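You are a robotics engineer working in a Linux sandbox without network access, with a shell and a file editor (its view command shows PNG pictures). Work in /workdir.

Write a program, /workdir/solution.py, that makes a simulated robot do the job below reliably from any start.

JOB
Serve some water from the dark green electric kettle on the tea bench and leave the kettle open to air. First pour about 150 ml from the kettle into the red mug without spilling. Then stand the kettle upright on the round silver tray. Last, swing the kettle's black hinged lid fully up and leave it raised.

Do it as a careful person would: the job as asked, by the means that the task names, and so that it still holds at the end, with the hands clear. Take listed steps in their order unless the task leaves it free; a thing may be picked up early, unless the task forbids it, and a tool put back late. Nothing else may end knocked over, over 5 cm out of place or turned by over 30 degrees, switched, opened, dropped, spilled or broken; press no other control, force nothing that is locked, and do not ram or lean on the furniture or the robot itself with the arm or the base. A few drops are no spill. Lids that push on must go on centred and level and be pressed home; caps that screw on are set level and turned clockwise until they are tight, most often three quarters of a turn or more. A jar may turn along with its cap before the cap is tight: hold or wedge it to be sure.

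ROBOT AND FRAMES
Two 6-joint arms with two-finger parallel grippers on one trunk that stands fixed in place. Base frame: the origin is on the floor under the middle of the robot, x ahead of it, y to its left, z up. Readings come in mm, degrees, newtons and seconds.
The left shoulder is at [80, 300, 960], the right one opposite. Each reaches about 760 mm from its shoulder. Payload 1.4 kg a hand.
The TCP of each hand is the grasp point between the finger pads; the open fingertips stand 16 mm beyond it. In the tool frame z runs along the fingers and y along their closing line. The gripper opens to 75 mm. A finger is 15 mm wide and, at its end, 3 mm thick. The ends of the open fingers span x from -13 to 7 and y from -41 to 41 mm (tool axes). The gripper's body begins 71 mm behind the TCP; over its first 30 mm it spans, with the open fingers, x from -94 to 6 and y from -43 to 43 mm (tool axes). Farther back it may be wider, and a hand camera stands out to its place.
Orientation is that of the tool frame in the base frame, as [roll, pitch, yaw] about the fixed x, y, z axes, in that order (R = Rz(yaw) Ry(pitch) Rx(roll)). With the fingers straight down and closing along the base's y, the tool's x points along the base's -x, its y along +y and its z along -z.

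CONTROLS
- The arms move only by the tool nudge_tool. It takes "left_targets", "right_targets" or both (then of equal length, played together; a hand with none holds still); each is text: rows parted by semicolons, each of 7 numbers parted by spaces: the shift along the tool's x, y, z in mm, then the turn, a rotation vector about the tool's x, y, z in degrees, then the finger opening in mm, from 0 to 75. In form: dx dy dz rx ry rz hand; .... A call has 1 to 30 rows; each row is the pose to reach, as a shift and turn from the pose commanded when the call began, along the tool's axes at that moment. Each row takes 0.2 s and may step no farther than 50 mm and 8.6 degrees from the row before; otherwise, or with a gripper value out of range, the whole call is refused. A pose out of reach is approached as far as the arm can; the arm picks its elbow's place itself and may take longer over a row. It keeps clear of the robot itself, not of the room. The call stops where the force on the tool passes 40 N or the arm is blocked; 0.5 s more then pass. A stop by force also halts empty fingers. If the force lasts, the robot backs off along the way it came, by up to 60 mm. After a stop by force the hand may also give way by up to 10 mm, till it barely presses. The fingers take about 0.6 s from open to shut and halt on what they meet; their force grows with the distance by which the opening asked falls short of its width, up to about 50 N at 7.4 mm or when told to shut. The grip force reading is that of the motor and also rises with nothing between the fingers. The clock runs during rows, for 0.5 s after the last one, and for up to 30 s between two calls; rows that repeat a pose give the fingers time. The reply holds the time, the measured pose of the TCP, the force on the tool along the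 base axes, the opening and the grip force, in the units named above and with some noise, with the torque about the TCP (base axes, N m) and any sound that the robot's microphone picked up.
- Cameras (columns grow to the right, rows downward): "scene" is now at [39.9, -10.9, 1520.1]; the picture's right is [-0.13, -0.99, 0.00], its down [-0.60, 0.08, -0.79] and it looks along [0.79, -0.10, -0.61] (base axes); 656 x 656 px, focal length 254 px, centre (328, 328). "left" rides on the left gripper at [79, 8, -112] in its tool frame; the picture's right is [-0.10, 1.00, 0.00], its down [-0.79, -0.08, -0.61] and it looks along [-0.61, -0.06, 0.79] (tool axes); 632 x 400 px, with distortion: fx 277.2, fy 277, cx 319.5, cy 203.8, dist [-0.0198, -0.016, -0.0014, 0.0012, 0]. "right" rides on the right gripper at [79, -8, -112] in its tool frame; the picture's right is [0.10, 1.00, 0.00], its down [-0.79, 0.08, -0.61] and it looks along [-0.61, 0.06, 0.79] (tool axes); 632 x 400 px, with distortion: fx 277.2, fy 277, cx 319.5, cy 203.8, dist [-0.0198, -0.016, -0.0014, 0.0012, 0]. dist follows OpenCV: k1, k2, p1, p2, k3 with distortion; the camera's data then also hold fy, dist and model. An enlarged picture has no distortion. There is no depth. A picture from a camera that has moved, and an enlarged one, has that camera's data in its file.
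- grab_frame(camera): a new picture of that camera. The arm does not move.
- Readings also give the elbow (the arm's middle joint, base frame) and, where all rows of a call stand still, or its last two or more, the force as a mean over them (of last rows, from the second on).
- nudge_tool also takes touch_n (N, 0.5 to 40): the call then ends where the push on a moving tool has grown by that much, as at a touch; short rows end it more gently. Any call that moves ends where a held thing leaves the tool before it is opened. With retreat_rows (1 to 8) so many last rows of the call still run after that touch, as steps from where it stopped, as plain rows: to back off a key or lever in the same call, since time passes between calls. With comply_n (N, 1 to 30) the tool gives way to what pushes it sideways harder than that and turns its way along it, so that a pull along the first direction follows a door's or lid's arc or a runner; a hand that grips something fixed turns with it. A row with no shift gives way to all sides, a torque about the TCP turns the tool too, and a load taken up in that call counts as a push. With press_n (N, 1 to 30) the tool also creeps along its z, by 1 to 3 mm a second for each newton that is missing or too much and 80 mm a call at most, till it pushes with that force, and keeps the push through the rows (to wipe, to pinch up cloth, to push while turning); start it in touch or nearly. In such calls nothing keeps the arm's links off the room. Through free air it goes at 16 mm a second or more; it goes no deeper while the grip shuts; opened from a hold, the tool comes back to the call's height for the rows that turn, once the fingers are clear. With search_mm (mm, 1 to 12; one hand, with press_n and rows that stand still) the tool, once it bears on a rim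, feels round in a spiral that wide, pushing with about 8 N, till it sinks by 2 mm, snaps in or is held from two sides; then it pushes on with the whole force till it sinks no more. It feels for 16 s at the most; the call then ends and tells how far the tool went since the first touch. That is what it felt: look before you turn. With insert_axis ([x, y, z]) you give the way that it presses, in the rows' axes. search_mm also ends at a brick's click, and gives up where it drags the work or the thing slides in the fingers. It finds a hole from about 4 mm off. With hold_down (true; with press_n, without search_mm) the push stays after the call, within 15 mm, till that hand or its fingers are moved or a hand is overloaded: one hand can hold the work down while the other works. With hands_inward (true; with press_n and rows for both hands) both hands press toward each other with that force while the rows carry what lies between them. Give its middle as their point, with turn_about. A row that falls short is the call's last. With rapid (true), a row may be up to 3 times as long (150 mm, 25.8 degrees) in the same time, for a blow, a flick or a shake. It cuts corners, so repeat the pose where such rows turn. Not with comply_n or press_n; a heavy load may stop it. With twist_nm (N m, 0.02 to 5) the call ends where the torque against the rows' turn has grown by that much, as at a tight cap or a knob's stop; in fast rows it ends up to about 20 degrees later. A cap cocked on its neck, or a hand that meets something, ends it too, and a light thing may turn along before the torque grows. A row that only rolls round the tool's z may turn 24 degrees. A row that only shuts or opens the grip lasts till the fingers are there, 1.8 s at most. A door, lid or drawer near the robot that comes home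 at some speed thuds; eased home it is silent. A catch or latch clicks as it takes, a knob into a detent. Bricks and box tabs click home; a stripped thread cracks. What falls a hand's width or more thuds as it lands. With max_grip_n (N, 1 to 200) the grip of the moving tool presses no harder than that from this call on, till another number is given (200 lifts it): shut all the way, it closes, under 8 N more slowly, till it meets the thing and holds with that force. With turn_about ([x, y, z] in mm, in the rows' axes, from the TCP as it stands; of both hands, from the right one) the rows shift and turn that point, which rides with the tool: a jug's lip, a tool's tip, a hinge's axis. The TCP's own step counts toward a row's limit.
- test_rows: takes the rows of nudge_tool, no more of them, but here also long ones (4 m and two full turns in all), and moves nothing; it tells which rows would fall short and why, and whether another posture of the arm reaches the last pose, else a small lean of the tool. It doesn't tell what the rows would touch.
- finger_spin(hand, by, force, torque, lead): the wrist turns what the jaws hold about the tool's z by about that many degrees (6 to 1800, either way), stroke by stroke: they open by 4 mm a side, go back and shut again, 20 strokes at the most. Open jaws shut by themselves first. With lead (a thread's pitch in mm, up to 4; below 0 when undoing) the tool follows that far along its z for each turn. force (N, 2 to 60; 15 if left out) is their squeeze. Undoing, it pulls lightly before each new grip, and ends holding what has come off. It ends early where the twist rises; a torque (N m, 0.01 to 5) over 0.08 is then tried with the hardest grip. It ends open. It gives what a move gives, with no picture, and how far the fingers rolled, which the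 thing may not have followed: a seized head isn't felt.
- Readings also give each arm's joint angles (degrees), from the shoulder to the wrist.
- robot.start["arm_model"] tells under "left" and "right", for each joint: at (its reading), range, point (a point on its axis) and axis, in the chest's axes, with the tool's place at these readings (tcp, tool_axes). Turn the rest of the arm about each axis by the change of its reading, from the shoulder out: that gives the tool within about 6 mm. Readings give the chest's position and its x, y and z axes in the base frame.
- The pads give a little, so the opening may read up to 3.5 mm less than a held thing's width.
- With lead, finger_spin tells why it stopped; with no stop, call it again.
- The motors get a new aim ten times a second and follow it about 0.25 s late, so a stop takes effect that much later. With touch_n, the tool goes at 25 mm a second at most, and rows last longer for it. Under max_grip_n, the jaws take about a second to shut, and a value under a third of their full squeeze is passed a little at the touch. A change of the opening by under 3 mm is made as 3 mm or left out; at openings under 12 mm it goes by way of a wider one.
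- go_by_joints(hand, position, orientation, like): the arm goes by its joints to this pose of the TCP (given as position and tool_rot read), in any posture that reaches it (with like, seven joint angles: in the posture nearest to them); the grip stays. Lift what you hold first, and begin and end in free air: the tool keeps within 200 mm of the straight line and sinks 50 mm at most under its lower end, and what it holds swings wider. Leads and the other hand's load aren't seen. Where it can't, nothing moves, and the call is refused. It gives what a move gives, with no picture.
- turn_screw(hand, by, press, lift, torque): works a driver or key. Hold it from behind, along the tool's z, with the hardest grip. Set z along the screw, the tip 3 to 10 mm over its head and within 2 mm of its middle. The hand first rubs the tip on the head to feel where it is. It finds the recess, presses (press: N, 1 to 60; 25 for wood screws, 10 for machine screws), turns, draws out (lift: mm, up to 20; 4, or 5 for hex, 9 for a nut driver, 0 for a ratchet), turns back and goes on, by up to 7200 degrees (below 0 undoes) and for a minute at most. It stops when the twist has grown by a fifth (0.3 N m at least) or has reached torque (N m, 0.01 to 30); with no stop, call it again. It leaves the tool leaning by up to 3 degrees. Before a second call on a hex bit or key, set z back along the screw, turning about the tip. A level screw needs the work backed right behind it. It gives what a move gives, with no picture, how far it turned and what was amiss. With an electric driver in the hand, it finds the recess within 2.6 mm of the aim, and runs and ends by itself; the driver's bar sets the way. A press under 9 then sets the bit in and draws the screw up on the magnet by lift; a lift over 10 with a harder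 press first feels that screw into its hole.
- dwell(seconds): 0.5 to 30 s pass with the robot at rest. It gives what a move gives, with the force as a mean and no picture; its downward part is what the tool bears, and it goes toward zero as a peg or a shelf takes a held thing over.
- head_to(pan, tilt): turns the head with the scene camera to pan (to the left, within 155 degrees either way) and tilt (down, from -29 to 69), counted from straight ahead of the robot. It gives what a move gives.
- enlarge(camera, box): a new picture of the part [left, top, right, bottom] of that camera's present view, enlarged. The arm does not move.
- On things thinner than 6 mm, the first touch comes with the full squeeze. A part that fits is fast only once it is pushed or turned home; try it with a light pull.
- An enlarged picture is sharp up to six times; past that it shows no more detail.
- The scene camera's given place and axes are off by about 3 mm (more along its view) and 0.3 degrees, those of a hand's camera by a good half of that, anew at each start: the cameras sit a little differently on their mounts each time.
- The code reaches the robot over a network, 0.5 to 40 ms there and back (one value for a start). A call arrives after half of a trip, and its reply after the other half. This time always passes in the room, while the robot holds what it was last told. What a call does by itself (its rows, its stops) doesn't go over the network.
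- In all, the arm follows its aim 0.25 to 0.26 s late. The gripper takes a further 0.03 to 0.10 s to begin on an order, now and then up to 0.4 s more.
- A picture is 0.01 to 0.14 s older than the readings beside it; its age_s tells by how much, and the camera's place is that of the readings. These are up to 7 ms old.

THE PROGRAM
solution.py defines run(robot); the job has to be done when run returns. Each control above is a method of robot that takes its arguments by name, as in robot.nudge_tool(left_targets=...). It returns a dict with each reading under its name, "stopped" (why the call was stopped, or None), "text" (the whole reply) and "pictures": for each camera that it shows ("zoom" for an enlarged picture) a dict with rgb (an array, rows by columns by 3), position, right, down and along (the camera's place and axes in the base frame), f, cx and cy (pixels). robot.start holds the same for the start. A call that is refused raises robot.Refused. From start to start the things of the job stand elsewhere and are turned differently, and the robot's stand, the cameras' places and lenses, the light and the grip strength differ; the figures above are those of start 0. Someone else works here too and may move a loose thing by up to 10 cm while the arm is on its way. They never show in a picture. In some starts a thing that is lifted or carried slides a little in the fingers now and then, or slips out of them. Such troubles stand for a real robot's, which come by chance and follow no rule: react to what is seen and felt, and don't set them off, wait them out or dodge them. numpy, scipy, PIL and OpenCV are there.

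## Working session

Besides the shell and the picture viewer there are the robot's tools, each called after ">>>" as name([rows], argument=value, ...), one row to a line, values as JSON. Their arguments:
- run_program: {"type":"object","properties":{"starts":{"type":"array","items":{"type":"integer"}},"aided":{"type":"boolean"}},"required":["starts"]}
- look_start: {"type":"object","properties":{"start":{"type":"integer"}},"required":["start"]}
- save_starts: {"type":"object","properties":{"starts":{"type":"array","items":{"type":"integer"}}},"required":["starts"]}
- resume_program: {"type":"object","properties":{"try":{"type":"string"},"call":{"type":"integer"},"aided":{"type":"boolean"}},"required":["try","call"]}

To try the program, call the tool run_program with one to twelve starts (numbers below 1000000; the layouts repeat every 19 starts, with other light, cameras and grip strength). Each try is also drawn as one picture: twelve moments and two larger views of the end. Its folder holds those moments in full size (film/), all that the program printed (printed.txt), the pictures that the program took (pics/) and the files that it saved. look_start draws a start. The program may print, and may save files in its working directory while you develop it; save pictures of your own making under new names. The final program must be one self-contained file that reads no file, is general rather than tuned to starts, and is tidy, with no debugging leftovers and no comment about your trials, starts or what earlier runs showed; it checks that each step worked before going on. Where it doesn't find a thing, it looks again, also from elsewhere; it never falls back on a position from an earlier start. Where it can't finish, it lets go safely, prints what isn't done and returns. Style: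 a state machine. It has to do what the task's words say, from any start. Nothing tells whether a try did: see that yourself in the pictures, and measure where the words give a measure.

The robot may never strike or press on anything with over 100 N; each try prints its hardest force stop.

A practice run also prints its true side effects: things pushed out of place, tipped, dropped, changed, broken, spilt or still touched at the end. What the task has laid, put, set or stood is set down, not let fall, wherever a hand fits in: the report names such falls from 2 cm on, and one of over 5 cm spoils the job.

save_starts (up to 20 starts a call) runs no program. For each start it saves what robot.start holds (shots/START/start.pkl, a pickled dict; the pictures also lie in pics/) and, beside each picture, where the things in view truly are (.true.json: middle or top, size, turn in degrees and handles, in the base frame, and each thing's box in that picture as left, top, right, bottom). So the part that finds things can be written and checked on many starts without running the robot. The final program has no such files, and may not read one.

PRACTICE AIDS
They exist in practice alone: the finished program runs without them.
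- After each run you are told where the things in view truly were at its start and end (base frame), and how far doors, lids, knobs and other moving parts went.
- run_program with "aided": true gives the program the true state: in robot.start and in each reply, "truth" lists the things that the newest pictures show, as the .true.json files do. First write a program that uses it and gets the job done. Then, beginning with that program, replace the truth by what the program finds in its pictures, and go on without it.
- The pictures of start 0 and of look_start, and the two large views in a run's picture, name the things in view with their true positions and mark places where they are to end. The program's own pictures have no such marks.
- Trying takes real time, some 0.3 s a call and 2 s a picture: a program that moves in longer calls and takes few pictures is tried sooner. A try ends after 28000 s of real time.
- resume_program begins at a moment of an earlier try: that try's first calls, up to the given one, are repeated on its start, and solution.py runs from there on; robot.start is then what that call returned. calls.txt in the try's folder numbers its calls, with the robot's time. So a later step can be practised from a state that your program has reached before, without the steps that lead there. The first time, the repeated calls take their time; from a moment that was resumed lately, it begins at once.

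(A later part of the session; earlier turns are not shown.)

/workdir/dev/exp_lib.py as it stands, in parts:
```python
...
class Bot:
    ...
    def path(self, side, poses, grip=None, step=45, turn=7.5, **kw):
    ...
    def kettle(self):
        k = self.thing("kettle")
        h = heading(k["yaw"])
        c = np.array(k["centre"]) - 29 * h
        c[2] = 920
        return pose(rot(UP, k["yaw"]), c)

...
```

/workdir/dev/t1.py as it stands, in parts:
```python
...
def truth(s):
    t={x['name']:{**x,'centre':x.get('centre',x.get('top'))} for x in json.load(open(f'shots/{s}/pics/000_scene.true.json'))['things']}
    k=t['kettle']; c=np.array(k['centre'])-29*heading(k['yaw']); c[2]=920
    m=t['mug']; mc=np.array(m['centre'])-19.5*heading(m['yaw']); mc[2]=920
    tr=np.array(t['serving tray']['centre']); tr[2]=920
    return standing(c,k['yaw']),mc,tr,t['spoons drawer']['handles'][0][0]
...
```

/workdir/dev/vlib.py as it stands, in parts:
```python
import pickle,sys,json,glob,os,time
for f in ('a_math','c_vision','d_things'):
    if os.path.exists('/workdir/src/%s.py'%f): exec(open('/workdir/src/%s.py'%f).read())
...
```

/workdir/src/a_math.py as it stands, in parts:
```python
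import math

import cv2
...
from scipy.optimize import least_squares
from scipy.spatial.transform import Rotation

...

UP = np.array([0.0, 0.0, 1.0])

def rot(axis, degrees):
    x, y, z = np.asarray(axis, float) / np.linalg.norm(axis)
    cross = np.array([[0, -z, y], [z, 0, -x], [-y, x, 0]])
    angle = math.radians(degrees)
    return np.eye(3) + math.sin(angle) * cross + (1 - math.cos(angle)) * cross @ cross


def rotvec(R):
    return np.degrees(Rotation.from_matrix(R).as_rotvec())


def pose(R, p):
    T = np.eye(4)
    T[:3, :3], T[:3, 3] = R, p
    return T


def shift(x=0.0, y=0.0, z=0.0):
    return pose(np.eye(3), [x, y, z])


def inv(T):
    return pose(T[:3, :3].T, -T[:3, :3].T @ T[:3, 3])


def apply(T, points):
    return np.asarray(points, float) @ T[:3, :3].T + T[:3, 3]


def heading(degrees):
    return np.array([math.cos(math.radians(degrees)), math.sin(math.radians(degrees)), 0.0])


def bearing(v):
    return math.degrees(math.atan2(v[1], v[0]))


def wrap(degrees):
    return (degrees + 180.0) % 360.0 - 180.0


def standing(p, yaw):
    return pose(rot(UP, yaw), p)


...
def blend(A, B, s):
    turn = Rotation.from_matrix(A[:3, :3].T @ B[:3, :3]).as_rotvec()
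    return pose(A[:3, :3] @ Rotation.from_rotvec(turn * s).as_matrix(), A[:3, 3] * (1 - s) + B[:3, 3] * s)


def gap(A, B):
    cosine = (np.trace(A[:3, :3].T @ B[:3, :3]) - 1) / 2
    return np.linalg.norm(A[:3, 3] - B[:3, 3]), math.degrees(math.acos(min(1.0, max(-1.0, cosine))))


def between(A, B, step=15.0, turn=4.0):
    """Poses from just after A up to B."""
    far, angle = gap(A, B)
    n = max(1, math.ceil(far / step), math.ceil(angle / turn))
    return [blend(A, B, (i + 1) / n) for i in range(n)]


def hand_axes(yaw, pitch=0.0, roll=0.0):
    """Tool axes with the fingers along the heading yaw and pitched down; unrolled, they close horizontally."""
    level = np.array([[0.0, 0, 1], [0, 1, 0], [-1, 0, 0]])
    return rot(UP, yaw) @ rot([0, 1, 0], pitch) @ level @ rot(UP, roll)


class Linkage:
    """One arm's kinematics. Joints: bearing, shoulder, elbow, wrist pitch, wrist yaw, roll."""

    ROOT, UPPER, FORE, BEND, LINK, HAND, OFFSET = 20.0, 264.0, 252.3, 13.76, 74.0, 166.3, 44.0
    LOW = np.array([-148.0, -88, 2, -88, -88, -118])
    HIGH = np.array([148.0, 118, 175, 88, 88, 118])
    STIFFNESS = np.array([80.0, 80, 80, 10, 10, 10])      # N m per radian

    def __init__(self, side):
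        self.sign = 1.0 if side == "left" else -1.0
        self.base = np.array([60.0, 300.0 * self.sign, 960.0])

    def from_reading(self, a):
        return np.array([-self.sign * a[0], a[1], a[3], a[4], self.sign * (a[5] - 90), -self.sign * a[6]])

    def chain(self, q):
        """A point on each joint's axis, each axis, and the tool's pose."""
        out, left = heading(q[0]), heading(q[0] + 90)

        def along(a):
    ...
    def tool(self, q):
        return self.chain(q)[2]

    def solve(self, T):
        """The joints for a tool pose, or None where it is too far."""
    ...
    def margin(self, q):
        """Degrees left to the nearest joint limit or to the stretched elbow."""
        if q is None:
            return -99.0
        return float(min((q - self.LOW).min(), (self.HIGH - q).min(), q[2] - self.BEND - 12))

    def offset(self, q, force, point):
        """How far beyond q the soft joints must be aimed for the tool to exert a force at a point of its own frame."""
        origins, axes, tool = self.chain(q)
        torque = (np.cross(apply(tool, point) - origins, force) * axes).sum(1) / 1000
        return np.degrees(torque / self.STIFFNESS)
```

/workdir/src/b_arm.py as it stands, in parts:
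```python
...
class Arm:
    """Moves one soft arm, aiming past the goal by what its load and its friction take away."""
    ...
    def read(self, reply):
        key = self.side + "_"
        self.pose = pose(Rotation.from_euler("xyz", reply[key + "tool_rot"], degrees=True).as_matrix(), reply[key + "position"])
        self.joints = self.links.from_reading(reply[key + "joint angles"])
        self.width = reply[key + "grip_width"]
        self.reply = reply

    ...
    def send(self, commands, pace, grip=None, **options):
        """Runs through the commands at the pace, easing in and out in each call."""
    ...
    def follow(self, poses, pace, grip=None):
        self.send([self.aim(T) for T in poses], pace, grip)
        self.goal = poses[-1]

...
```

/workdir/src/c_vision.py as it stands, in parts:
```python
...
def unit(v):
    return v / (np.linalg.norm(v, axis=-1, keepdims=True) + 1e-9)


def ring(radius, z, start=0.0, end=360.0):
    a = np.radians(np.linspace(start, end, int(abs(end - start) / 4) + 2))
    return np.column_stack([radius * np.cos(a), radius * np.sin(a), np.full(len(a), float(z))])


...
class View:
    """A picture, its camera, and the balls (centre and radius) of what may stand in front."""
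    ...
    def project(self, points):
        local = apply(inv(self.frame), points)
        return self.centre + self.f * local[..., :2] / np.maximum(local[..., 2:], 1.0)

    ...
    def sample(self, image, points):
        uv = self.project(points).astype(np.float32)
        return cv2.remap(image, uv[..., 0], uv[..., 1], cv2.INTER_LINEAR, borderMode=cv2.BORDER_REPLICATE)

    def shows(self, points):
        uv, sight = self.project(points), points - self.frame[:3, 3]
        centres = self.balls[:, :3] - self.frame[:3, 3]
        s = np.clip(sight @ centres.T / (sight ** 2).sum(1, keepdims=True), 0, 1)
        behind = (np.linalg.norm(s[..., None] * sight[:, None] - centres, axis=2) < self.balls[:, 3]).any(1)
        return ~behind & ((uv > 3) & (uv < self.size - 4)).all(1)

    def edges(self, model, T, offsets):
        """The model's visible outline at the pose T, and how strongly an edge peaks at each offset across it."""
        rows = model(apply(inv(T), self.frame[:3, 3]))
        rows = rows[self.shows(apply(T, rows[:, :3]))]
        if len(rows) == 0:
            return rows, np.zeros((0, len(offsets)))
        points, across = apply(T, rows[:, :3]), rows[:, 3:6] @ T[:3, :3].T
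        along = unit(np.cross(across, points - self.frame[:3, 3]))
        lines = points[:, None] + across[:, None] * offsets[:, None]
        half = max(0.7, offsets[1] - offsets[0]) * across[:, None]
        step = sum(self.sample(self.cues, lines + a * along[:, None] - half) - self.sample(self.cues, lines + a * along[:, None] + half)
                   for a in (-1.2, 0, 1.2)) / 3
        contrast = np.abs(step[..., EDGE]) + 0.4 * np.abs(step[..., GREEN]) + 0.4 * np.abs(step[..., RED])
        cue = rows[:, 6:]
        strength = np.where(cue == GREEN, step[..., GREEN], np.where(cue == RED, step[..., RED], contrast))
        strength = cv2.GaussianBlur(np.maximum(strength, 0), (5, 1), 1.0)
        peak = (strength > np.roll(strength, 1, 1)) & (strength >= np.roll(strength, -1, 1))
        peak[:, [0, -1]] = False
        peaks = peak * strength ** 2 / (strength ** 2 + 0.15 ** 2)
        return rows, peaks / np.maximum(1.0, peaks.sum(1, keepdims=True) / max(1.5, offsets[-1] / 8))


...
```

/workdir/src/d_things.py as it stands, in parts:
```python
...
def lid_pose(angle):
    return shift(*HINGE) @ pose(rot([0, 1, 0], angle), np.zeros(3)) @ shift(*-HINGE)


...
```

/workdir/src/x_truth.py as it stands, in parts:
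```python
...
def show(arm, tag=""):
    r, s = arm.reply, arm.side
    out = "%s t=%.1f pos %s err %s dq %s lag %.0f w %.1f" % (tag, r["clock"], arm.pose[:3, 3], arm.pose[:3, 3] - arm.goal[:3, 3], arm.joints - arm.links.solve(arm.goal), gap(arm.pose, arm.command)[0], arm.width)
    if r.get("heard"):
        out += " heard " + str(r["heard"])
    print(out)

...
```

View /tmp/m.png

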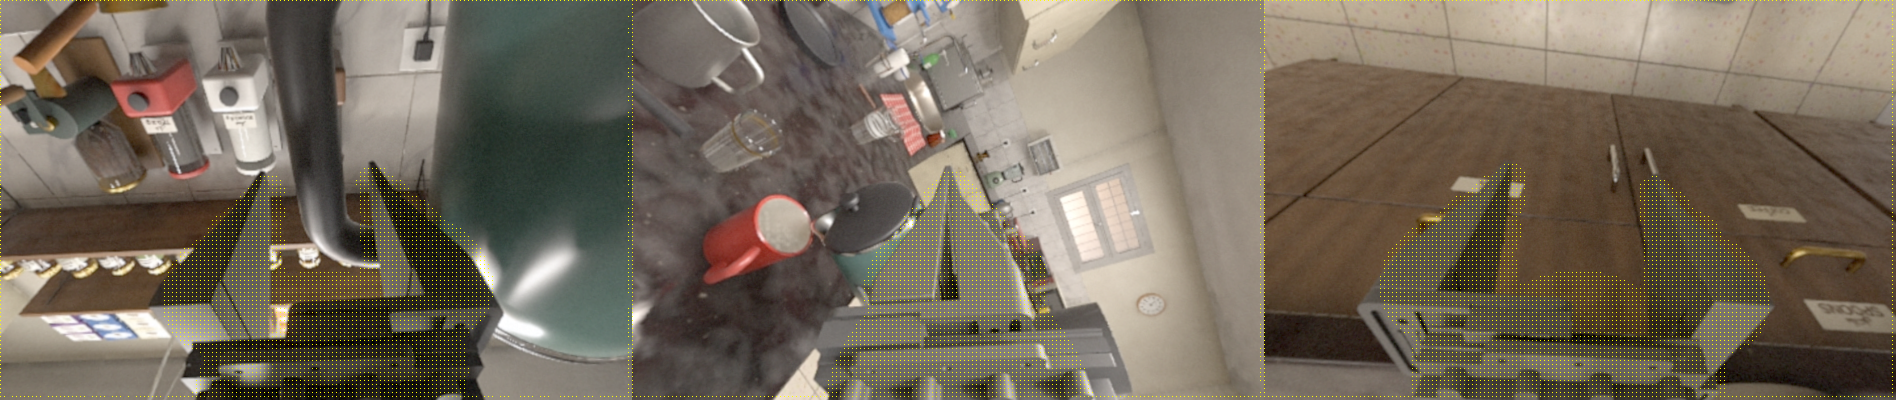

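```bash
cd /workdir; cp src/b_arm.py dev/old_arm.py; cp src/a_math.py dev/old_math.py; cat > dev/e13.py <<'E'
def run(robot):
    L, R = Arm(robot, "left"), Arm(robot, "right")
    park = np.array([-50, -55, 135, 20, 0, 0.0])
    odd = np.array([0, -20, 110, 0, -82, 0.0])
    def go(arm, q):
        q0 = arm.links.solve(arm.goal); arm.follow([arm.links.tool(q0 + (q - q0) * s) for s in np.linspace(0.15, 1, 30)], Arm.FREE)
    go(R, park); show(R, "park")
    go(R, odd); show(R, "odd"); go(R, park); show(R, "park")
    T = R.goal
    r = robot.go_by_joints(hand="right", position=[float(v) for v in T[:3, 3]], orientation=[float(v) for v in Rotation.from_matrix(T[:3, :3]).as_euler("xyz", degrees=True)])
    R.read(r); show(R, "joints"); print(r["text"][:300])
    go(R, odd); show(R, "odd")
    out = np.array([0, 20, 50, 20, 0, 0.0]); go(R, out); show(R, "out")
    A = R.command
    R.send([A @ shift(z=250)], Arm.FREE); print(R.pose[:3, 3], (A @ shift(z=250))[:3, 3], [(k, v) for k, v in R.reply.items() if "reach" in k])
    R.send([A], Arm.FREE); show(R, "back"); print([(k, v) for k, v in R.reply.items() if "reach" in k])
    r = robot.enlarge(camera="right", box=[0, 0, 632, 400]); print({k: v for k, v in r["pictures"]["zoom"].items() if k != "rgb"}, list(r))
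    r = robot.enlarge(camera="right", box=[100, 50, 300, 250]); print({k: v for k, v in r["pictures"]["zoom"].items() if k in ("f", "cx", "cy")})
    print({k: v for k, v in robot.start["pictures"]["right"].items() if k != "rgb"})
E
cat dev/old_math.py dev/old_arm.py src/x_truth.py dev/e13.py > solution.py; grep -l dist shots/*/pics/000_scene.json | wc -l
```

```text
0
```

>>> run_program(starts=[26])

```text
start 26: the program ran to its end; ended at 18 s after 10 calls; force stops 0; side effects: none; picture: runs/026_start26/film.png
truly, at the start (base frame, mm): kettle middle [525.0, 274.0, 1018.0], turned -178.0 degrees; mug middle [599.0, -282.0, 969.0], turned 17.0 degrees; serving tray top [650.0, -60.0, 922.0], turned 0.0 degrees; kettle lid middle [553.0, 274.0, 1119.0], turned to -0.0 degrees (shut 0.0, open 82.0); kettle switch middle [497.0, 370.0, 942.0], turned to -0.0 degrees (shut 0.0, open 14.0); tokens drawer middle [628.0, -330.0, 764.0], slid to 0.0 (shut 0.0, open 336.0); spoons drawer middle [628.0, 121.0, 764.0], slid to 0.0 (shut 0.0, open 336.0); saucer middle [770.0, 280.0, 928.0], turned -115.0 degrees; serving tray middle [650.0, -60.0, 930.0], turned 0.0 degrees
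truly, at the end (base frame, mm): kettle middle [525.0, 274.0, 1018.0], turned -178.0 degrees; mug middle [599.0, -282.0, 969.0], turned 17.0 degrees; serving tray top [650.0, -60.0, 922.0], turned 0.0 degrees; kettle lid middle [553.0, 274.0, 1119.0], turned to -0.0 degrees (shut 0.0, open 82.0); kettle switch middle [497.0, 370.0, 942.0], turned to -0.0 degrees (shut 0.0, open 14.0); spoons drawer middle [628.0, 121.0, 764.0], slid to 0.0 (shut 0.0, open 336.0); saucer middle [770.0, 280.0, 928.0], turned -115.0 degrees
truly, parts that move: kettle lid turns from 0 (shut) to 82 (open) degrees: -0 at the start, -0 to -0 on the way, -0 at the end; kettle switch turns from 0 (shut) to 14 (open) degrees: -0 at the start, -0 to -0 on the way, -0 at the end; tokens drawer slides from 0 (shut) to 336 (open) mm: 0 at the start, 0 to 0 on the way, 0 at the end; spoons drawer slides from 0 (shut) to 336 (open) mm: 0 at the start, 0 to 0 on the way, 0 at the end; tea plunger slides from 0 (shut) to 12 (open) mm: -0 at the start, -0 to -0 on the way, -0 at the end; mill crank turns from 0 (shut) to 360 (open) degrees: -0 at the start, -0 to -0 on the way, -0 at the end
park t=3.8 pos [ 229.9 -501.2 1127.1] err [ 0.4  0.8 -0.9] dq [ 0.3  0.2 -0.2  0.4 -0.1 -0.3] lag 1 w 75.0
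odd t=6.0 pos [ 330.8 -464.9 1221.7] err [-1.1 -0.2 -2.4] dq [-0.1 -0.3  0.7 -0.1  0.2  0.1] lag 3 w 75.0
park t=8.1 pos [ 230.5 -503.7 1132.4] err [ 1.  -1.7  4.4] dq [-0.1  0.3 -0.3 -0.8  0.   0.1] lag 5 w 75.0
joints t=8.8 pos [ 229.8 -502.9 1132.6] err [ 0.3 -0.9  4.6] dq [-0.   0.1 -0.3 -0.6 -0.1  0.1] lag 5 w 75.0
clock: 8.8
left_position: [378.7, 408.6, 885.3]
left_tool_rot: [179.6, 0.1, 179.3]
left_wrist_force: [0.0, -0.6, -1.0]
left_torque: [-0.03, -0.02, 0.02]
left_grip_width: 75.0
left_finger_force: 0.0
left_joint angles: [-16.4, 26.0, 0.0, 94.3, 59.5, 90.4, -17.1]
left_elbow: [190.2, 338.2, 1197.0]
righ
odd t=10.9 pos [ 329.9 -464.9 1221.5] err [-2.  -0.2 -2.6] dq [-0.1 -0.6  0.5  1.2  0.3  1. ] lag 3 w 75.0
out t=14.3 pos [ 617.8 -301.4 1308.1] err [-2.5 -1.4  3.8] dq [ 0.  -0.6  0.6 -0.6 -0.5  0.1] lag 5 w 75.0
[ 659.8 -301.7 1306.9] [ 870.3 -300.  1304.3] [('right hand out of reach, approached as far as the arm can', 'row 3 (row 3: the arm is stretched; short by 21.0 mm and 0.0 degrees)')]
back t=17.7 pos [ 413.4 -300.5 1306.8] err [-206.9   -0.5    2.5] dq [  0.2 -45.   42.6   1.7  -0.6   0.1] lag 207 w 75.0
[]
{'position': array([ 302.1, -307. , 1226.5]), 'right': array([ 0. ,  1. , -0.1]), 'down': array([-0.6,  0.1,  0.8]), 'along': array([0.8, 0.1, 0.6]), 'f': 224.7, 'cx': 328.2, 'cy': 200.4, 'age_s': 0.034} ['stopped', 'text', '0.81 times; it has an f, cx and cy of its own', 'pictures']
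{'f': 530.4, 'cx': 552.9, 'cy': 304.6}
{'position': array([ 227.4, -309.1,  996.5]), 'right': array([-0.1,  1. , -0. ]), 'down': array([0.8, 0.1, 0.6]), 'along': array([ 0.6,  0.1, -0.8]), 'f': 277.2, 'cx': 319.5, 'cy': 203.8, 'fy': 277.0, 'dist': array([-0., -0., -0.,  0.,  0.]), 'model': 'radial', 'age_s': 0.025}
```

```bash
cd /workdir; python3 - <<'E'
s=open('src/a_math.py').read()
s=s.replace('''    STIFFNESS = np.array([80.0, 80, 80, 10, 10, 10])      # N m per radian
''','''    STIFFNESS = np.array([80.0, 80, 80, 10, 10, 10])      # N m per radian
    FINGER = np.array([[0.0, 1, 10, 9], [-4, 4, -5, 13], [-9, 8, -23, 18], [-14, 12, -43, 24], [-55, 0, -52, 32]])
    PALM = np.array([[-15.0, 40, -74, 26], [-15, -40, -74, 26], [-18, 0, -82, 38], [-62, 0, -85, 48],
                     [-44, 0, -130, 42], [-44, 0, -172, 42], [-85, 0, -166, 42]])
    CAMERA = np.array([[42.0, 0, -110, 22], [74, 0, -118, 24], [97, 0, -127, 19]])
''')
s=s[:s.index('    def offset(')]+'''    def offset(self, q, force, point, couple=(0, 0, 0)):
        """How far beyond q the soft joints must be aimed for the tool to exert a force at a point of its own, and a couple."""
        origins, axes, tool = self.chain(q)
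        torque = ((np.cross(apply(tool, point) - origins, force) / 1000 + couple) * axes).sum(1)
        return np.degrees(torque / self.STIFFNESS)

    def balls(self, q, opening):
        """The arm as balls; the camera's come last."""
        origins, _, tool = self.chain(q)
        finger = self.FINGER + [0, opening / 2, 0, 0]
        s = np.linspace(0, 1, 6)[:, None]
        links = np.vstack([origins[1] + s * (origins[2] - origins[1]), origins[2] + s[1:] * (origins[3] - origins[2])])
        return np.vstack([np.column_stack([links, np.full(len(links), 42.0)]),
                          placed(tool, np.vstack([finger, finger * [1, -1, 1, 1], self.PALM, self.CAMERA]))])

    def arc(self, A, B):
        """Poses from A to B that swing about the arm's root and so keep the wrist's attitude."""
        a, b = (standing(self.base, self.solve(T)[0]) for T in (A, B))
        return [blend(a, b, s) @ blend(inv(a) @ A, inv(b) @ B, s) for s in np.linspace(0, 1, len(between(A, B)) + 1)[1:]]
'''
s=s.replace('''def hand_axes(''','''def placed(T, balls):
    """Balls, as rows of centre and radius, moved by T."""
    return np.column_stack([apply(T, balls[:, :3]), balls[:, 3]])


def room(A, B):
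    """The least gap between two sets of balls."""
    return (cdist(A[:, :3], B[:, :3]) - A[:, 3:] - B[:, 3]).min()


def hand_axes(''')
s=s.replace('from scipy.spatial.transform','from scipy.spatial.distance import cdist\nfrom scipy.spatial.transform')
s=s.replace('''def hand_axes(yaw, pitch=0.0, roll=0.0):
    """Tool axes with the fingers along the heading yaw and pitched down; unrolled, they close horizontally."""
    level = np.array([[0.0, 0, 1], [0, 1, 0], [-1, 0, 0]])
    return rot(UP, yaw) @ rot([0, 1, 0], pitch) @ level @ rot(UP, roll)
''','''def hand_axes(yaw, pitch):
    """Tool axes with the fingers along the heading yaw, pitched down, and closing horizontally."""
    return rot(UP, yaw) @ rot([0, 1, 0], pitch + 90)
''')
open('src/a_math.py','w').write(s)
E
cat > src/e_arm.py <<'E'

# ---------------------------------------------------------------- arms and cameras

class Trouble(Exception):
    """A step did not go as planned."""


def enlarged(robot, camera, whole, point=None, radius=0.0):
    """A new undistorted picture of all that the view shows, or of a ball in it."""
    box = np.r_[0, 0, whole.size]
    if point is not None:
        middle, half = whole.project(point), radius * whole.f / max(50.0, apply(inv(whole.frame), point)[2])
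        box = np.clip(np.r_[middle - half, middle + half], 0, np.tile(whole.size, 2))
        if min(box[2:] - box[:2]) < 16:
            raise Trouble("the %s camera does not face the work" % camera)
    return robot.enlarge(camera=camera, box=[int(v) for v in box])["pictures"]["zoom"]


class Arm:
    """One soft arm. It aims past its goal by what its load, its friction and its misread joints take away."""

    FREE, GENTLE, LOADED, CREEP = (42.0, 7.5), (14.0, 4.0), (14.0, 3.0), (5.0, 1.5)     # mm and degrees a row

    def __init__(self, robot, side):
        self.robot, self.side, self.links = robot, side, Linkage(side)
        self.bias, self.trim = np.zeros(6), np.zeros(6)
        self.load, self.centre = np.zeros(6), np.zeros(3)       # force and couple exerted, and the point of the force
        self.grip = 75.0
        self.read(robot.start)
        self.command, self.goal = self.reading, self.joints
        self.lens = View(robot.start["pictures"][side], NOTHING)
        self.mount = inv(self.reading) @ self.lens.frame
        self.rest = np.array([50 * self.links.sign, -55, 135, 20, 0, 0])

    def read(self, reply):
        key = self.side + "_"
        self.reading = pose(Rotation.from_euler("xyz", reply[key + "tool_rot"], degrees=True).as_matrix(), reply[key + "position"])
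        self.angles = self.links.from_reading(reply[key + "joint angles"])
        self.width = reply[key + "grip_width"]

    @property
    def joints(self):
        return self.angles - self.bias

    @property
    def pose(self):
        return self.links.tool(self.joints)

    @property
    def target(self):
        return self.links.tool(self.goal)

    def balls(self):
        return self.links.balls(self.joints, self.width)

    def look(self, others, point=None, radius=0.0):
        self.lens.frame = self.pose @ self.mount
        view = View(enlarged(self.robot, self.side, self.lens, point, radius),
                    np.vstack([self.balls()[:-len(Linkage.CAMERA)], others]))
        view.frame = self.pose @ inv(self.reading) @ view.frame
        return view

    def correct(self, error):
        """Takes note that the tool truly stands at error @ pose."""
        true, joints = error @ self.pose, self.joints

        def misfit(change):
            D = inv(true) @ self.links.tool(joints + change)
            return np.r_[D[:3, 3] / 0.3, rotvec(D[:3, :3]), change / [1.5, 1.5, 1.5, 3, 3, 3]]

        change = least_squares(misfit, np.zeros(6)).x
        self.bias, self.goal = self.bias - change, self.goal + change

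    def joints_for(self, T):
        q = self.links.solve(T)
        if self.links.margin(q) < 0:
            raise Trouble("a pose is out of the %s arm's reach" % self.side)
        return q

    def aim(self, q, load):
        q = q + self.bias + self.trim + self.links.offset(q, load[:3], self.centre, load[3:])
        return self.links.tool(np.clip(q, Linkage.LOW, Linkage.HIGH))

    def nudge(self, rows, **options):
        back = inv(self.command)
        text = "; ".join(" ".join("%.3f" % v for v in (*D[:3, 3], *rotvec(D[:3, :3]), self.grip))
                         for D in (back @ T for T in rows))
        reply = self.robot.nudge_tool(**{self.side + "_targets": text}, **options)
        self.read(reply)
        self.command = rows[-1]
        short = [str(reply[key]) for key in reply if "out of reach" in key]
        if reply["stopped"] or short:
            self.command, self.goal, self.trim, self.load = self.reading, self.joints, np.zeros(6), np.zeros(6)
            raise Trouble("the %s arm stopped: %s" % (self.side, reply["stopped"] or short[0]))

    def follow(self, path, pace, load=None):
        """Runs through the joint path at the pace, easing in and out, while the load changes to the one given."""
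        load = self.load if load is None else np.asarray(load, float)
        commands = [self.command] + [self.aim(q, self.load + (load - self.load) * (i + 1) / len(path)) for i, q in enumerate(path)]
        steps = [max(far / pace[0], angle / pace[1], 1e-6) for far, angle in map(gap, commands[:-1], commands[1:])]
        marks = np.concatenate([[0.0], np.cumsum(steps)])
        calls = math.ceil(marks[-1] / 27)
        for call in range(calls):
            length = marks[-1] / calls
            n = math.ceil(length) + (3 if length > 1.5 else 0)
            speed = np.minimum(np.minimum(np.arange(1, n + 1), np.arange(n, 0, -1)), 4.0)
            rows = []
            for at in length * (call + np.cumsum(speed) / speed.sum()):
                i = min(max(int(np.searchsorted(marks, at)), 1), len(steps))
                rows.append(blend(commands[i - 1], commands[i], min(1.0, (at - marks[i - 1]) / steps[i - 1])))
            self.nudge(rows)
        self.goal, self.load = path[-1], load

    def trace(self, poses, pace, load=None):
        self.follow([self.joints_for(T) for T in poses], pace, load)

    def line(self, T, pace, load=None):
        self.trace(between(self.target, T, 10.0, 2.0), pace, load)

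    def bear(self, load):
        self.follow([self.goal] * 8, self.GENTLE, load)

    def settle(self, within=2.0, tries=3):
        """Trims the aim till the joints agree with the goal."""
        for _ in range(tries):
            far, angle = gap(self.pose, self.target)
            if far < within and angle < within / 2:
                return
            self.trim += 0.7 * np.clip(self.goal - self.joints, -4, 4)
            self.follow([self.goal], self.GENTLE)

    def relax(self):
        """Stops pushing: the place where the tool has got to becomes the goal."""
        self.trim = np.zeros(6)
        self.follow([self.joints], self.GENTLE, np.zeros(6))

    def fingers(self, opening):
        self.grip = opening
        self.nudge([self.command] * 4)

    def travel(self, goal, clearance, opening):
        """Goes to the joints by a way that keeps clear; clearance tells the gap that a set of balls leaves."""
        start = self.goal

        def gap_at(q):
            return clearance(self.links.balls(q, max(opening, self.width)))

        def leg(a, b):
            return list(np.linspace(a, b, int(np.abs(b - a).max() / 2.5) + 2)[1:])

        ends = [(q, gap_at(q) - 3) for q in (start, goal)]

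        def free(a, b):
            return all(gap_at(q) > min(35, *(there + 0.5 * np.abs(q - end).max() for end, there in ends)) for q in leg(a, b))

        def stops():
            if free(start, goal):
                return []
            random = np.random.default_rng(2)
            vias = start + random.uniform(size=(400, 1)) * (goal - start) + random.normal(0, 25, (400, 6)) * random.uniform(0.2, 1.4, (400, 1))
            first, last = [], []
            for via in sorted(vias, key=lambda q: np.linalg.norm(q - start) + np.linalg.norm(q - goal)):
                if self.links.margin(via) < 8 or gap_at(via) < 35:
                    continue
                out, home = free(start, via), free(via, goal)
                if out and home:
                    return [via]
                for pair in [[via, q] for q in last if out] + [[q, via] for q in first if home]:
                    if free(*pair):
                        return pair
                first, last = first + [via] * out, last + [via] * home
            raise Trouble("the %s arm finds no free way" % self.side)

        corners = [start, *stops(), goal]
        self.grip, self.trim = opening, np.zeros(6)
        for a, b in zip(corners, corners[1:]):
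            self.follow(leg(a, b), self.FREE)


class Head:
    """The scene camera, with its height set right by things that stand on the bench."""

    def __init__(self, robot, arms):
        self.robot, self.arms, self.rise, self.whole = robot, arms, 0.0, None

    def view(self, picture, others=NOTHING):
        view = View(picture, np.vstack([arm.balls() for arm in self.arms] + [others]))
        view.frame[2, 3] += self.rise
        return view

    def wide(self):
        self.whole = self.view(self.robot.grab_frame(camera="scene")["pictures"]["scene"])
        return self.whole

    def close(self, point, radius, others=NOTHING):
        return self.view(enlarged(self.robot, "scene", self.whole, point, radius), others)
E
git init -q . 2>/dev/null; rm src/b_arm.py; sed -i 's/^UP = np.array(\[0.0, 0.0, 1.0\])/UP = np.array([0.0, 0.0, 1.0])\nNOTHING = np.zeros((0, 4))/' src/a_math.py; rm -rf .git
python3 - <<'E'
exec(open('/workdir/src/a_math.py').read())
level = np.array([[0.0, 0, 1], [0, 1, 0], [-1, 0, 0]])
print(np.abs(rot(UP,30)@rot([0,1,0],12)@level-hand_axes(30,12)).max())
E
```

```text
5.551115123125783e-17
```

```bash
cd /workdir; python3 - <<'E'
s=open('src/a_math.py').read()
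s=s.replace('''        links = np.vstack([origins[1] + s * (origins[2] - origins[1]), origins[2] + s[1:] * (origins[3] - origins[2])])''','''        links = np.vstack([origins[1] + s[3:] * (origins[2] - origins[1]), origins[2] + s[1:] * (origins[3] - origins[2])])''')
open('src/a_math.py','w').write(s)
E
cat > src/f_plan.py <<'E'

# ---------------------------------------------------------------- planning

def handle_grip(angle, pitch=12.0, depth=7.0):
    """The tool on the handle, in the kettle's frame; at angle 0 the fingers point at the kettle's middle."""
    return pose(hand_axes(180 + angle, pitch), BAR) @ shift(z=depth)


def knob_grip(yaw):
    return pose(hand_axes(yaw, 10), KNOB - 3 * UP) @ shift(z=3)


def backed(T, distance=100.0):
    """The tool drawn back from T, and a little up."""
    return shift(z=0.1 * distance) @ T @ shift(z=-distance)


# The fingers take the handle from the side, so that pouring is a roll of the hand. With the wrist bent far
# aside, the kettle hangs close to the forearm and weighs least on the soft joints.
CARRY_GRIP, CARRY_WRIST = handle_grip(-90, 0, 14), -80.0
WEIGHT, MASS_CENTRE = 10.5, np.array([5.0, 0, 75])


def carried(links, point, place, tilt=0.0, wrist=CARRY_WRIST):
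    """The carried kettle's pose with its point at the place, its spout tilted down, and the wrist bent as given."""
    R = rot([0, 1, 0], -tilt)
    T = pose(R, -R @ point) @ CARRY_GRIP
    yaw = wrist - bearing(T[:3, 2])
    aside = -(rot(UP, yaw) @ apply(T, [-links.OFFSET, 0, -links.HAND]))[1]
    way = place - links.base
    R = rot(UP, yaw + bearing(way) - math.degrees(math.asin(np.clip(aside / math.hypot(way[0], way[1]), -1, 1)))) @ R
    return pose(R, place - R @ point)


def pouring(links, spout, mug, tilt, higher=0.0):
    """The kettle's pose at this tilt, with its spout over the mug and its foot off the bench."""
    over = mug + (max(MUG_HEIGHT + 24, SPOUT[2] * math.cos(math.radians(tilt)) + 48) + higher) * UP
    backward = heading(bearing(carried(links, spout, over, tilt)[:, 1]) - 90)
    return carried(links, spout, over + np.interp(tilt, [35, 62], [45, 7]) * backward, tilt)


def sag(links, q):
    """How far the command must lead the tool to bear the kettle."""
    lead = links.offset(q, WEIGHT * UP, apply(inv(CARRY_GRIP), MASS_CENTRE))
    return gap(links.tool(q), links.tool(q + lead))[0]


class Layout:
    """Where the things stand, and the plans that follow from it."""

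    def __init__(self):
        self.kettle = self.mug = self.tray = self.edge = None
        self.lid = 0.0

    def depth(self, points):
        """How far behind the bench's front edge."""
        return points @ self.edge[0] - self.edge[1]

    def clearance(self, *others):
        """A function for the gap that balls leave to the others, the mug, the tray, the bench and all that stands at its back."""
        rim = ring(TRAY_RADIUS - 14, TRAY_HEIGHT - 20)[::6] + self.tray
        things = np.vstack([*others, [*self.mug + 50 * UP, 72], np.column_stack([rim, np.full(len(rim), 20.0)])])

        def gap_left(balls):
            above, depth = balls[:, 2] - balls[:, 3] - BENCH, self.depth(balls[:, :3]) + balls[:, 3]
            return min(room(balls, things), above.min() + 10, np.maximum(above - 250, 280 - depth).min(), (450 - depth).min())

        return gap_left

    def ease(self, links, poses, *others):
        """How freely an arm takes all these poses: the least of its joint margins and of half its gaps."""
        joints = [links.solve(T) for T in poses]
        least = min(map(links.margin, joints))
        if least < 0:
            return least
        gap_left = self.clearance(*others)
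        return min(least, min(gap_left(links.balls(q, 54)) for q in joints) / 2)

    def lifting_spot(self, links):
        """A free place near the kettle where the arm can bear it."""
        here = self.kettle[:3, 3]
        steps = np.stack(np.meshgrid(*[np.arange(-240.0, 241, 10)] * 2, [0.0]), -1).reshape(-1, 3)
        ways = here + np.linspace(0, 1, 8)[:, None, None] * steps
        fits = (self.depth(ways[-1]) > min(82, self.depth(here) - 1)) & (self.depth(ways[-1]) < max(self.depth(here), 130) + 1)
        for thing in (self.tray, self.mug):
            fits &= (np.linalg.norm(ways - thing, axis=2) > min(220, np.linalg.norm(here - thing) - 1)).all(0)
        reach = np.linalg.norm(ways[-1] - links.base, axis=1)
        cost = np.maximum(reach - 570, 0) + np.maximum(470 - reach, 0) + 0.3 * np.linalg.norm(steps, axis=1)
        return ways[-1][np.argmin(np.where(fits, cost, np.inf))]

    def slide_to(self, goal):
        """The kettle's poses on the bench from here to the goal, with the handle passing on the robot's side."""
        here, a, b = self.kettle[:3, 3], bearing(self.kettle[:, 0]) % 360, bearing(goal[:, 0]) % 360
        n = int(max(abs(b - a) / 4, np.linalg.norm(goal[:3, 3] - here) / 12)) + 2
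        return [standing(here + s * (goal[:3, 3] - here), a + s * (b - a)) for s in np.linspace(0, 1, n)]

    def can_take(self, links, K):
        T = K @ CARRY_GRIP
        return self.ease(links, [T, backed(T)]) > 3 and -68 < links.solve(T)[4] < 30 and links.margin(links.solve(T)) > 8

    def turning(self, arms):
        """The arm, grip and slide that bring the kettle farthest toward where the right arm can take it."""
        right = arms[1].links
        path = self.slide_to(carried(right, np.zeros(3), self.lifting_spot(right), wrist=-48))
        options = []
        for arm, angle, pitch in itertools.product(arms, range(-90, 91, 15), (12, 24)):
            grip = handle_grip(angle, pitch)
            least = self.ease(arm.links, [backed(path[0] @ grip)])
            for n, K in enumerate(path):
                T = K @ grip
                least = min(least, self.ease(arm.links, [T]), 100 - abs(wrap(bearing(T[:, 2]) - bearing(self.edge[0]))))
                if least < 8:
                    break
                ease = min(least, self.ease(arm.links, [backed(T)]))
                if n > 0 and ease >= 8:
                    score = 100 * n / (len(path) - 1) + 30 * self.can_take(right, K) + min(ease, 25) - pitch / 3 - abs(angle) / 30
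                    options.append((score, arm, grip, path[:n + 1]))
        if not options:
            raise Trouble("neither hand can get at the kettle's handle")
        return max(options, key=lambda option: option[0])[1:]

    def opening(self, arms, K):
        """The best score, with its grips, for the right hand to hold the kettle at K while the left one swings the lid."""
        left, right = (arm.links for arm in arms)
        options = []
        for angle, pitch in itertools.product(range(-75, 61, 15), (12, 24)):
            hold = handle_grip(angle, pitch)
            ease = self.ease(right, [K @ hold, backed(K @ hold)])
            for yaw in (90, 80, 70, 100) if ease > 0 else ():
                knob = knob_grip(yaw)
                poses = [K @ lid_pose(a) @ knob for a in (0, 30, 60, LID_OPEN + 6)]
                both = min(ease, self.ease(left, poses + [backed(poses[0]), backed(poses[-1], 70)],
                                           right.balls(right.solve(K @ hold), 22)))
                options.append((min(both, 18) - pitch / 6 - abs(yaw - 90) / 5 + abs(angle) / 30 - 50 * (both < 4), hold, knob))
        return max(options, key=lambda option: option[0], default=(-99, None, None))

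    def viewpoint(self, arm, kettles, others):
        """Joints from which the arm's camera looks steeply into the mug and also sees the kettle's spout and lid."""
        links, mouth = arm.links, self.mug + MUG_HEIGHT * UP
        inside = np.vstack([ring(30, 0)[::15] + mouth])
        wanted = np.vstack([ring(44, 0)[::15] + mouth, apply(kettles[-1], [SPOUT, KNOB, [0, -60, 196]])])
        gap_left = self.clearance(others, *(placed(K, KETTLE_BALLS) for K in kettles))

        def misfit(q):
            camera, balls = links.tool(q) @ arm.mount, links.balls(q, 0)
            eye, local = camera[:3, 3], apply(inv(camera), wanted)
            slope = math.degrees(math.asin(unit(eye - mouth)[2]))
            outside = np.maximum(np.abs(local[:, :2] / np.maximum(local[:, 2:], 1)) - [0.92, 0.52], 0).ravel()
            return np.r_[max(0, 56 - slope) / 4, 30 * outside, max(0, 50 - gap_left(balls)) / 3,
                         np.maximum(10 - sight_gaps(eye, wanted, balls[:-len(links.CAMERA)]), 0) / 4,
                         np.maximum(12 - sight_gaps(eye, wanted, others), 0) / 6]

        toward = bearing(mouth - links.base)
        bounds = links.LOW + [8, 8, 28, 8, 8, 8], links.HIGH - 8
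        results = [least_squares(misfit, [toward + 12, 35, 45, 20, aside, roll], bounds=bounds, x_scale=10, max_nfev=30)
                   for roll in (-90, -30, 30, 90) for aside in (-50, 0)]
        return min(results, key=lambda result: result.cost).x
E
python3 - <<'E'
s=open('/workdir/src/a_math.py').read()
s=s.replace('import math\n','import itertools\nimport math\n')
s=s.replace('''def hand_axes(''','''def sight_gaps(eye, points, balls):
    """The gap that each point's line of sight leaves to the nearest ball."""
    sight, centres = points - eye, balls[:, :3] - eye
    s = np.clip(sight @ centres.T / (sight ** 2).sum(1, keepdims=True), 0, 1)
    return (np.linalg.norm(s[..., None] * sight[:, None] - centres, axis=2) - balls[:, 3]).min(1, initial=np.inf)


def hand_axes(''')
open('/workdir/src/a_math.py','w').write(s)
s=open('/workdir/src/c_vision.py').read()
a=s.index('        uv, sight = self.project(points)'); b=s.index('    def edges(')
s=s[:a]+'''        uv = self.project(points)
        return (sight_gaps(self.frame[:3, 3], points, self.balls) > 0) & ((uv > 3) & (uv < self.size - 4)).all(1)

'''+s[b:]
open('/workdir/src/c_vision.py','w').write(s)
E
sed -i "s/for f in ('a_math','c_vision','d_things'):/for f in ('a_math','c_vision','d_things','e_arm','f_plan'):/" dev/vlib.py
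cat > dev/t3.py <<'E'
__name__='x'
exec(open('/workdir/dev/t1.py').read())
class Rb: start=pickle.load(open('shots/0/start.pkl','rb'))
arms=[Arm(Rb,'left'),Arm(Rb,'right')]; RL=arms[1].links
def layout(s):
    K,m,tr,e=truth(s); w=Layout(); w.kettle,w.mug,w.tray,w.edge=K,m,tr,(heading(0),e); return w
def desc(G): return '(%d,%d)'%(round(wrap(bearing(G[:,2])-180)),round(-math.degrees(math.asin(G[2,2]))))
def plan_turns(w):
    o=''
    for i in range(4):
        if w.can_take(RL,w.kettle): break
        arm,G,path=w.turning(arms); w.kettle=path[-1]
        o+=' %s%s->%s %d'%(arm.side[0],desc(G),w.kettle[:2,3].round(),bearing(w.kettle[:,0]))
    else: o+=' FAIL'
    spot=w.lifting_spot(RL); K=carried(RL,np.zeros(3),spot); path=w.slide_to(K)
    return o+' | take wr %d spot %s sag %d ease %d'%(RL.solve(w.kettle@CARRY_GRIP)[4],spot[:2].round(),sag(RL,RL.solve(K@CARRY_GRIP)),w.ease(RL,[T@CARRY_GRIP for T in path]))
if len(sys.argv)>1 and sys.argv[1]=='a':
  for s in range(19):
    w=layout(s); t=time.time(); o=plan_turns(w)+' %.1fs || '%(time.time()-t)
    for wr in (-80,-65,-50):
        K=carried(RL,np.zeros(3),w.tray+4*UP,wrist=wr); q=RL.solve(K@CARRY_GRIP); sc,h,k=w.opening(arms,K)
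        o+=' [%d m%d s%d: %d %s %d]'%(wr,RL.margin(q),sag(RL,q),sc,desc(h),bearing(k[:,2]))
    print(s,o)
E
python3 dev/t3.py a
```

```text
0  l(-75,24)->[533.  74.] -96 | take wr -48 spot [533.  74.] sag 81 ease 7 0.1s ||  [-80 m7 s67: -49 (15,12) 90] [-65 m23 s85: -53 (-75,12) 90] [-50 m37 s102: -148 (-75,12) 90]
1  | take wr -46 spot [440. 138.] sag 77 ease 7 0.0s ||  [-80 m7 s73: 1 (15,12) 80] [-65 m22 s91: -53 (0,12) 80] [-50 m38 s109: -58 (-15,12) 90]
2  | take wr -47 spot [537. 116.] sag 85 ease 7 0.0s ||  [-80 m8 s73: -49 (15,12) 90] [-65 m22 s92: -49 (15,12) 90] [-50 m37 s109: -148 (-75,12) 90]
3  l(-60,24)->[538. 206.] -92 | take wr -53 spot [538. 206.] sag 96 ease 7 0.1s ||  [-80 m8 s84: 6 (30,12) 80] [-65 m22 s103: 1 (15,12) 80] [-50 m37 s120: -54 (0,12) 90]
4  l(45,24)->[480. 147.] 150 r(45,12)->[459. 142.] -145 r(-30,24)->[439. 132.] -86 | take wr -48 spot [439. 132.] sag 76 ease 7 0.2s ||  [-80 m7 s73: 1 (15,12) 80] [-65 m22 s91: -53 (0,12) 80] [-50 m38 s109: -54 (0,12) 90]
5  r(-15,12)->[435. 125.] -86 | take wr -48 spot [435. 125.] sag 75 ease 8 0.1s ||  [-80 m8 s65: 2 (15,12) 70] [-65 m23 s84: -53 (0,12) 80] [-50 m35 s101: -58 (-15,12) 90]
6  | take wr -54 spot [390. 188.] sag 78 ease 7 0.0s ||  [-80 m8 s70: -1 (0,12) 70] [-65 m22 s89: -55 (-15,12) 70] [-50 m37 s106: -60 (-30,12) 80]
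7  l(-45,24)->[539. 173.] -115 r(-15,12)->[539. 133.] -93 | take wr -47 spot [539. 133.] sag 87 ease 7 0.1s ||  [-80 m8 s86: -148 (-75,12) 90] [-65 m22 s105: -148 (-75,12) 90] [-50 m37 s123: -148 (-75,12) 90]
8  r(45,12)->[453. 195.] -146 l(-90,24)->[433. 125.] -86 | take wr -48 spot [433. 125.] sag 75 ease 7 0.2s ||  [-80 m7 s64: -1 (0,12) 70] [-65 m23 s83: -53 (0,12) 80] [-50 m33 s100: -58 (-15,12) 90]
9  l(60,24)->[441. 216.] 139 r(75,12)->[441. 213.] -177 r(15,12)->[441. 205.] -106 r(-45,24)->[441. 205.] -86 FAIL | take wr -53 spot [441. 205.] sag 85 ease 5 0.2s ||  [-80 m7 s64: -1 (0,12) 70] [-65 m23 s83: -1 (0,12) 70] [-50 m33 s100: -56 (-15,12) 80]
10  l(-75,24)->[491.  82.] -93 | take wr -48 spot [491.  82.] sag 77 ease 7 0.1s ||  [-80 m7 s76: -55 (15,12) 100] [-65 m22 s95: -55 (-75,12) 100] [-50 m37 s112: -148 (-75,12) 90]
11  | take wr -42 spot [470.  98.] sag 76 ease 7 0.0s ||  [-80 m8 s70: 1 (15,12) 80] [-65 m22 s89: -54 (0,12) 90] [-50 m38 s106: -63 (-15,12) 100]
12  l(-60,12)->[540.  69.] -101 | take wr -54 spot [540.  69.] sag 81 ease 8 0.1s ||  [-80 m7 s76: -148 (-75,12) 90] [-65 m22 s95: -148 (-75,12) 90] [-50 m38 s112: -148 (-75,12) 90]
13  | take wr -46 spot [450. 108.] sag 75 ease 7 0.0s ||  [-80 m8 s59: -54 (-75,12) 70] [-65 m22 s78: -56 (-15,12) 80] [-50 m22 s95: -61 (-30,12) 90]
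14  | take wr -67 spot [385. 166.] sag 75 ease 7 0.0s ||  [-80 m8 s60: -1 (0,12) 70] [-65 m23 s79: -56 (-15,12) 80] [-50 m23 s96: -61 (-30,12) 90]
15  r(0,24)->[444. 135.] -90 | take wr -53 spot [434. 135.] sag 76 ease 7 0.1s ||  [-80 m7 s73: -1 (0,12) 70] [-65 m22 s91: -56 (-15,12) 80] [-50 m38 s109: -63 (-45,12) 90]
16  | take wr -46 spot [440. 138.] sag 77 ease 7 0.0s ||  [-80 m7 s73: 1 (15,12) 80] [-65 m22 s91: -53 (0,12) 80] [-50 m38 s109: -58 (-15,12) 90]
17  r(30,12)->[414. 188.] -132 r(-30,24)->[394. 158.] -80 | take wr -48 spot [394. 158.] sag 75 ease 7 0.2s ||  [-80 m8 s67: -1 (0,12) 70] [-65 m23 s86: -56 (-15,12) 80] [-50 m37 s103: -61 (-30,12) 90]
18  l(-30,24)->[547. 212.] -124 l(-75,12)->[537. 202.] -89 | take wr -48 spot [537. 202.] sag 95 ease 7 0.2s ||  [-80 m7 s81: 1 (15,12) 80] [-65 m23 s100: -53 (0,12) 80] [-50 m37 s118: -58 (-15,12) 90]
```

```bash
cd /workdir; cat > dev/t4.py <<'E'
exec(open('/workdir/dev/t3.py').read())
LL=arms[0].links
for s in (1,0,7,12,13,14):
    w=layout(s); K=carried(RL,np.zeros(3),w.tray+4*UP,wrist=-80); print('layout',s,w.tray,'yaw %d'%bearing(K[:,0]))
    g=w.clearance()
    print('  right:',' '.join('%d/%d:m%d g%d'%(a,p,min(RL.margin(q) for q in qs),min(g(RL.balls(q,54)) for q in qs)) for a in range(-75,61,15) for p in (12,) for qs in [[RL.solve(T) for T in (K@handle_grip(a,p),backed(K@handle_grip(a,p)))]] if all(q is not None for q in qs)))
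    for yaw,pitch in ((90,10),(90,0),(70,10),(50,10),(30,10),(60,25)):
        N=pose(hand_axes(yaw,pitch),KNOB-3*UP)@shift(z=3)
        poses=[K@lid_pose(a)@N for a in (0,30,60,88)]; poses+=[backed(poses[0]),backed(poses[-1],70)]
        qs=[LL.solve(T) for T in poses]; o='  left %d/%d m %s'%(yaw,pitch,[int(LL.margin(q)) for q in qs])
        if all(q is not None for q in qs):
            o+=' g%d'%min(g(LL.balls(q,54)) for q in qs)+' arms:'
            for a in (-75,-45,-15,15,45):
                q=RL.solve(K@handle_grip(a,12))
                if q is not None: o+=' %d:%d'%(a,min(room(LL.balls(x,40),RL.balls(q,22)) for x in qs))
        print(o)
E
python3 dev/t4.py
```

```text
layout 1 [550. -60. 920.] yaw -130
  right: -75/12:m14 g51 -60/12:m31 g51 -45/12:m37 g51 -30/12:m35 g51 -15/12:m37 g51 0/12:m31 g51 15/12:m14 g40 30/12:m-16 g7
  left 90/10 m [45, 40, 42, 30, 67, 30] g34 arms: -75:-48 -45:-20 -15:-8 15:7 45:22
  left 90/0 m [59, 53, 52, 30, 65, 30] g33 arms: -75:-41 -45:-17 -15:0 15:18 45:30
  left 70/10 m [37, 16, 4, 16, 47, 31] g31 arms: -75:-10 -45:-7 -15:4 15:19 45:33
  left 50/10 m [10, -99, -99, -99, 22, -99]
  left 30/10 m [-99, -99, -99, -99, -99, -99]
  left 60/25 m [-99, -99, -99, -99, -99, -99]
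layout 0 [ 531. -153.  920.] yaw -137
  right: -75/12:m13 g51 -60/12:m29 g51 -45/12:m32 g51 -30/12:m31 g51 -15/12:m34 g51 0/12:m21 g51 15/12:m10 g51 30/12:m-35 g51 45/12:m-69 g51
  left 90/10 m [25, 17, 20, 30, 55, 30] g117 arms: -75:-48 -45:-20 -15:-8 15:7 45:22
  left 90/0 m [42, 36, 35, 30, 69, 30] g91 arms: -75:-41 -45:-17 -15:0 15:18 45:30
  left 70/10 m [11, -99, -99, -99, 42, 6]
  left 50/10 m [-99, -99, -99, -99, -99, -99]
  left 30/10 m [-99, -99, -99, -99, -99, -99]
  left 60/25 m [-99, -99, -99, -99, -99, -99]
layout 7 [650. -60. 920.] yaw -136
  right: -75/12:m16 g51 -60/12:m33 g51 -45/12:m52 g51 -30/12:m47 g50 -15/12:m49 g44 0/12:m42 g30 15/12:m23 g0 30/12:m11 g-31
  left 90/10 m [-99, -99, 6, 28, 36, 30]
  left 90/0 m [16, 14, 22, 30, 56, 30] g31 arms: -75:-41 -45:-17 -15:0 15:18
  left 70/10 m [-99, -99, -99, -99, -99, 8]
  left 50/10 m [-99, -99, -99, -99, -99, -99]
  left 30/10 m [-99, -99, -99, -99, -99, -99]
  left 60/25 m [-99, -99, -99, -99, -99, -99]
layout 12 [ 610. -148.  920.] yaw -141
  right: -75/12:m15 g51 -60/12:m32 g51 -45/12:m41 g51 -30/12:m37 g51 -15/12:m40 g51 0/12:m34 g51 15/12:m17 g51 30/12:m-3 g51
  left 90/10 m [-99, -99, -99, 10, 30, 30]
  left 90/0 m [-1, -99, 4, 19, 52, 30]
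  left 70/10 m [-99, -99, -99, -99, -99, -99]
  left 50/10 m [-99, -99, -99, -99, -99, -99]
  left 30/10 m [-99, -99, -99, -99, -99, -99]
  left 60/25 m [-99, -99, -99, -99, -99, -99]
layout 13 [ 426. -117.  920.] yaw -125
  right: -75/12:m10 g51 -60/12:m22 g51 -45/12:m18 g51 -30/12:m21 g51 -15/12:m17 g51 0/12:m-1 g51 15/12:m-34 g51 30/12:m-49 g51 45/12:m-62 g47
  left 90/10 m [62, 50, 44, 30, 66, 30] g116 arms: -75:-48 -45:-20 -15:-8 15:7 45:22
  left 90/0 m [67, 64, 57, 30, 56, 30] g91 arms: -75:-41 -45:-17 -15:0 15:18 45:30
  left 70/10 m [63, 40, 16, -1, 70, 11] g117 arms: -75:-10 -45:-7 -15:4 15:19 45:33
  left 50/10 m [51, 13, -99, -99, 41, -99]
  left 30/10 m [27, -99, -99, -99, 16, -99]
  left 60/25 m [34, -99, -99, -99, 40, -99]
layout 14 [422. -88. 920.] yaw -121
  right: -75/12:m10 g48 -60/12:m23 g47 -45/12:m21 g48 -30/12:m22 g46 -15/12:m21 g40 0/12:m10 g34 15/12:m-31 g4 30/12:m-48 g-24 45/12:m-62 g-58
  left 90/10 m [68, 56, 45, 30, 62, 30] g115 arms: -75:-48 -45:-20 -15:-8 15:7 45:22
  left 90/0 m [66, 62, 56, 30, 52, 30] g91 arms: -75:-41 -45:-17 -15:0 15:18 45:30
  left 70/10 m [69, 47, 26, 14, 66, 18] g111 arms: -75:-10 -45:-7 -15:4 15:19 45:33
  left 50/10 m [52, 27, -99, -99, 42, -99]
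  left 30/10 m [28, -99, -99, -99, 17, -99]
  left 60/25 m [44, -99, -99, -99, 46, -99]
```

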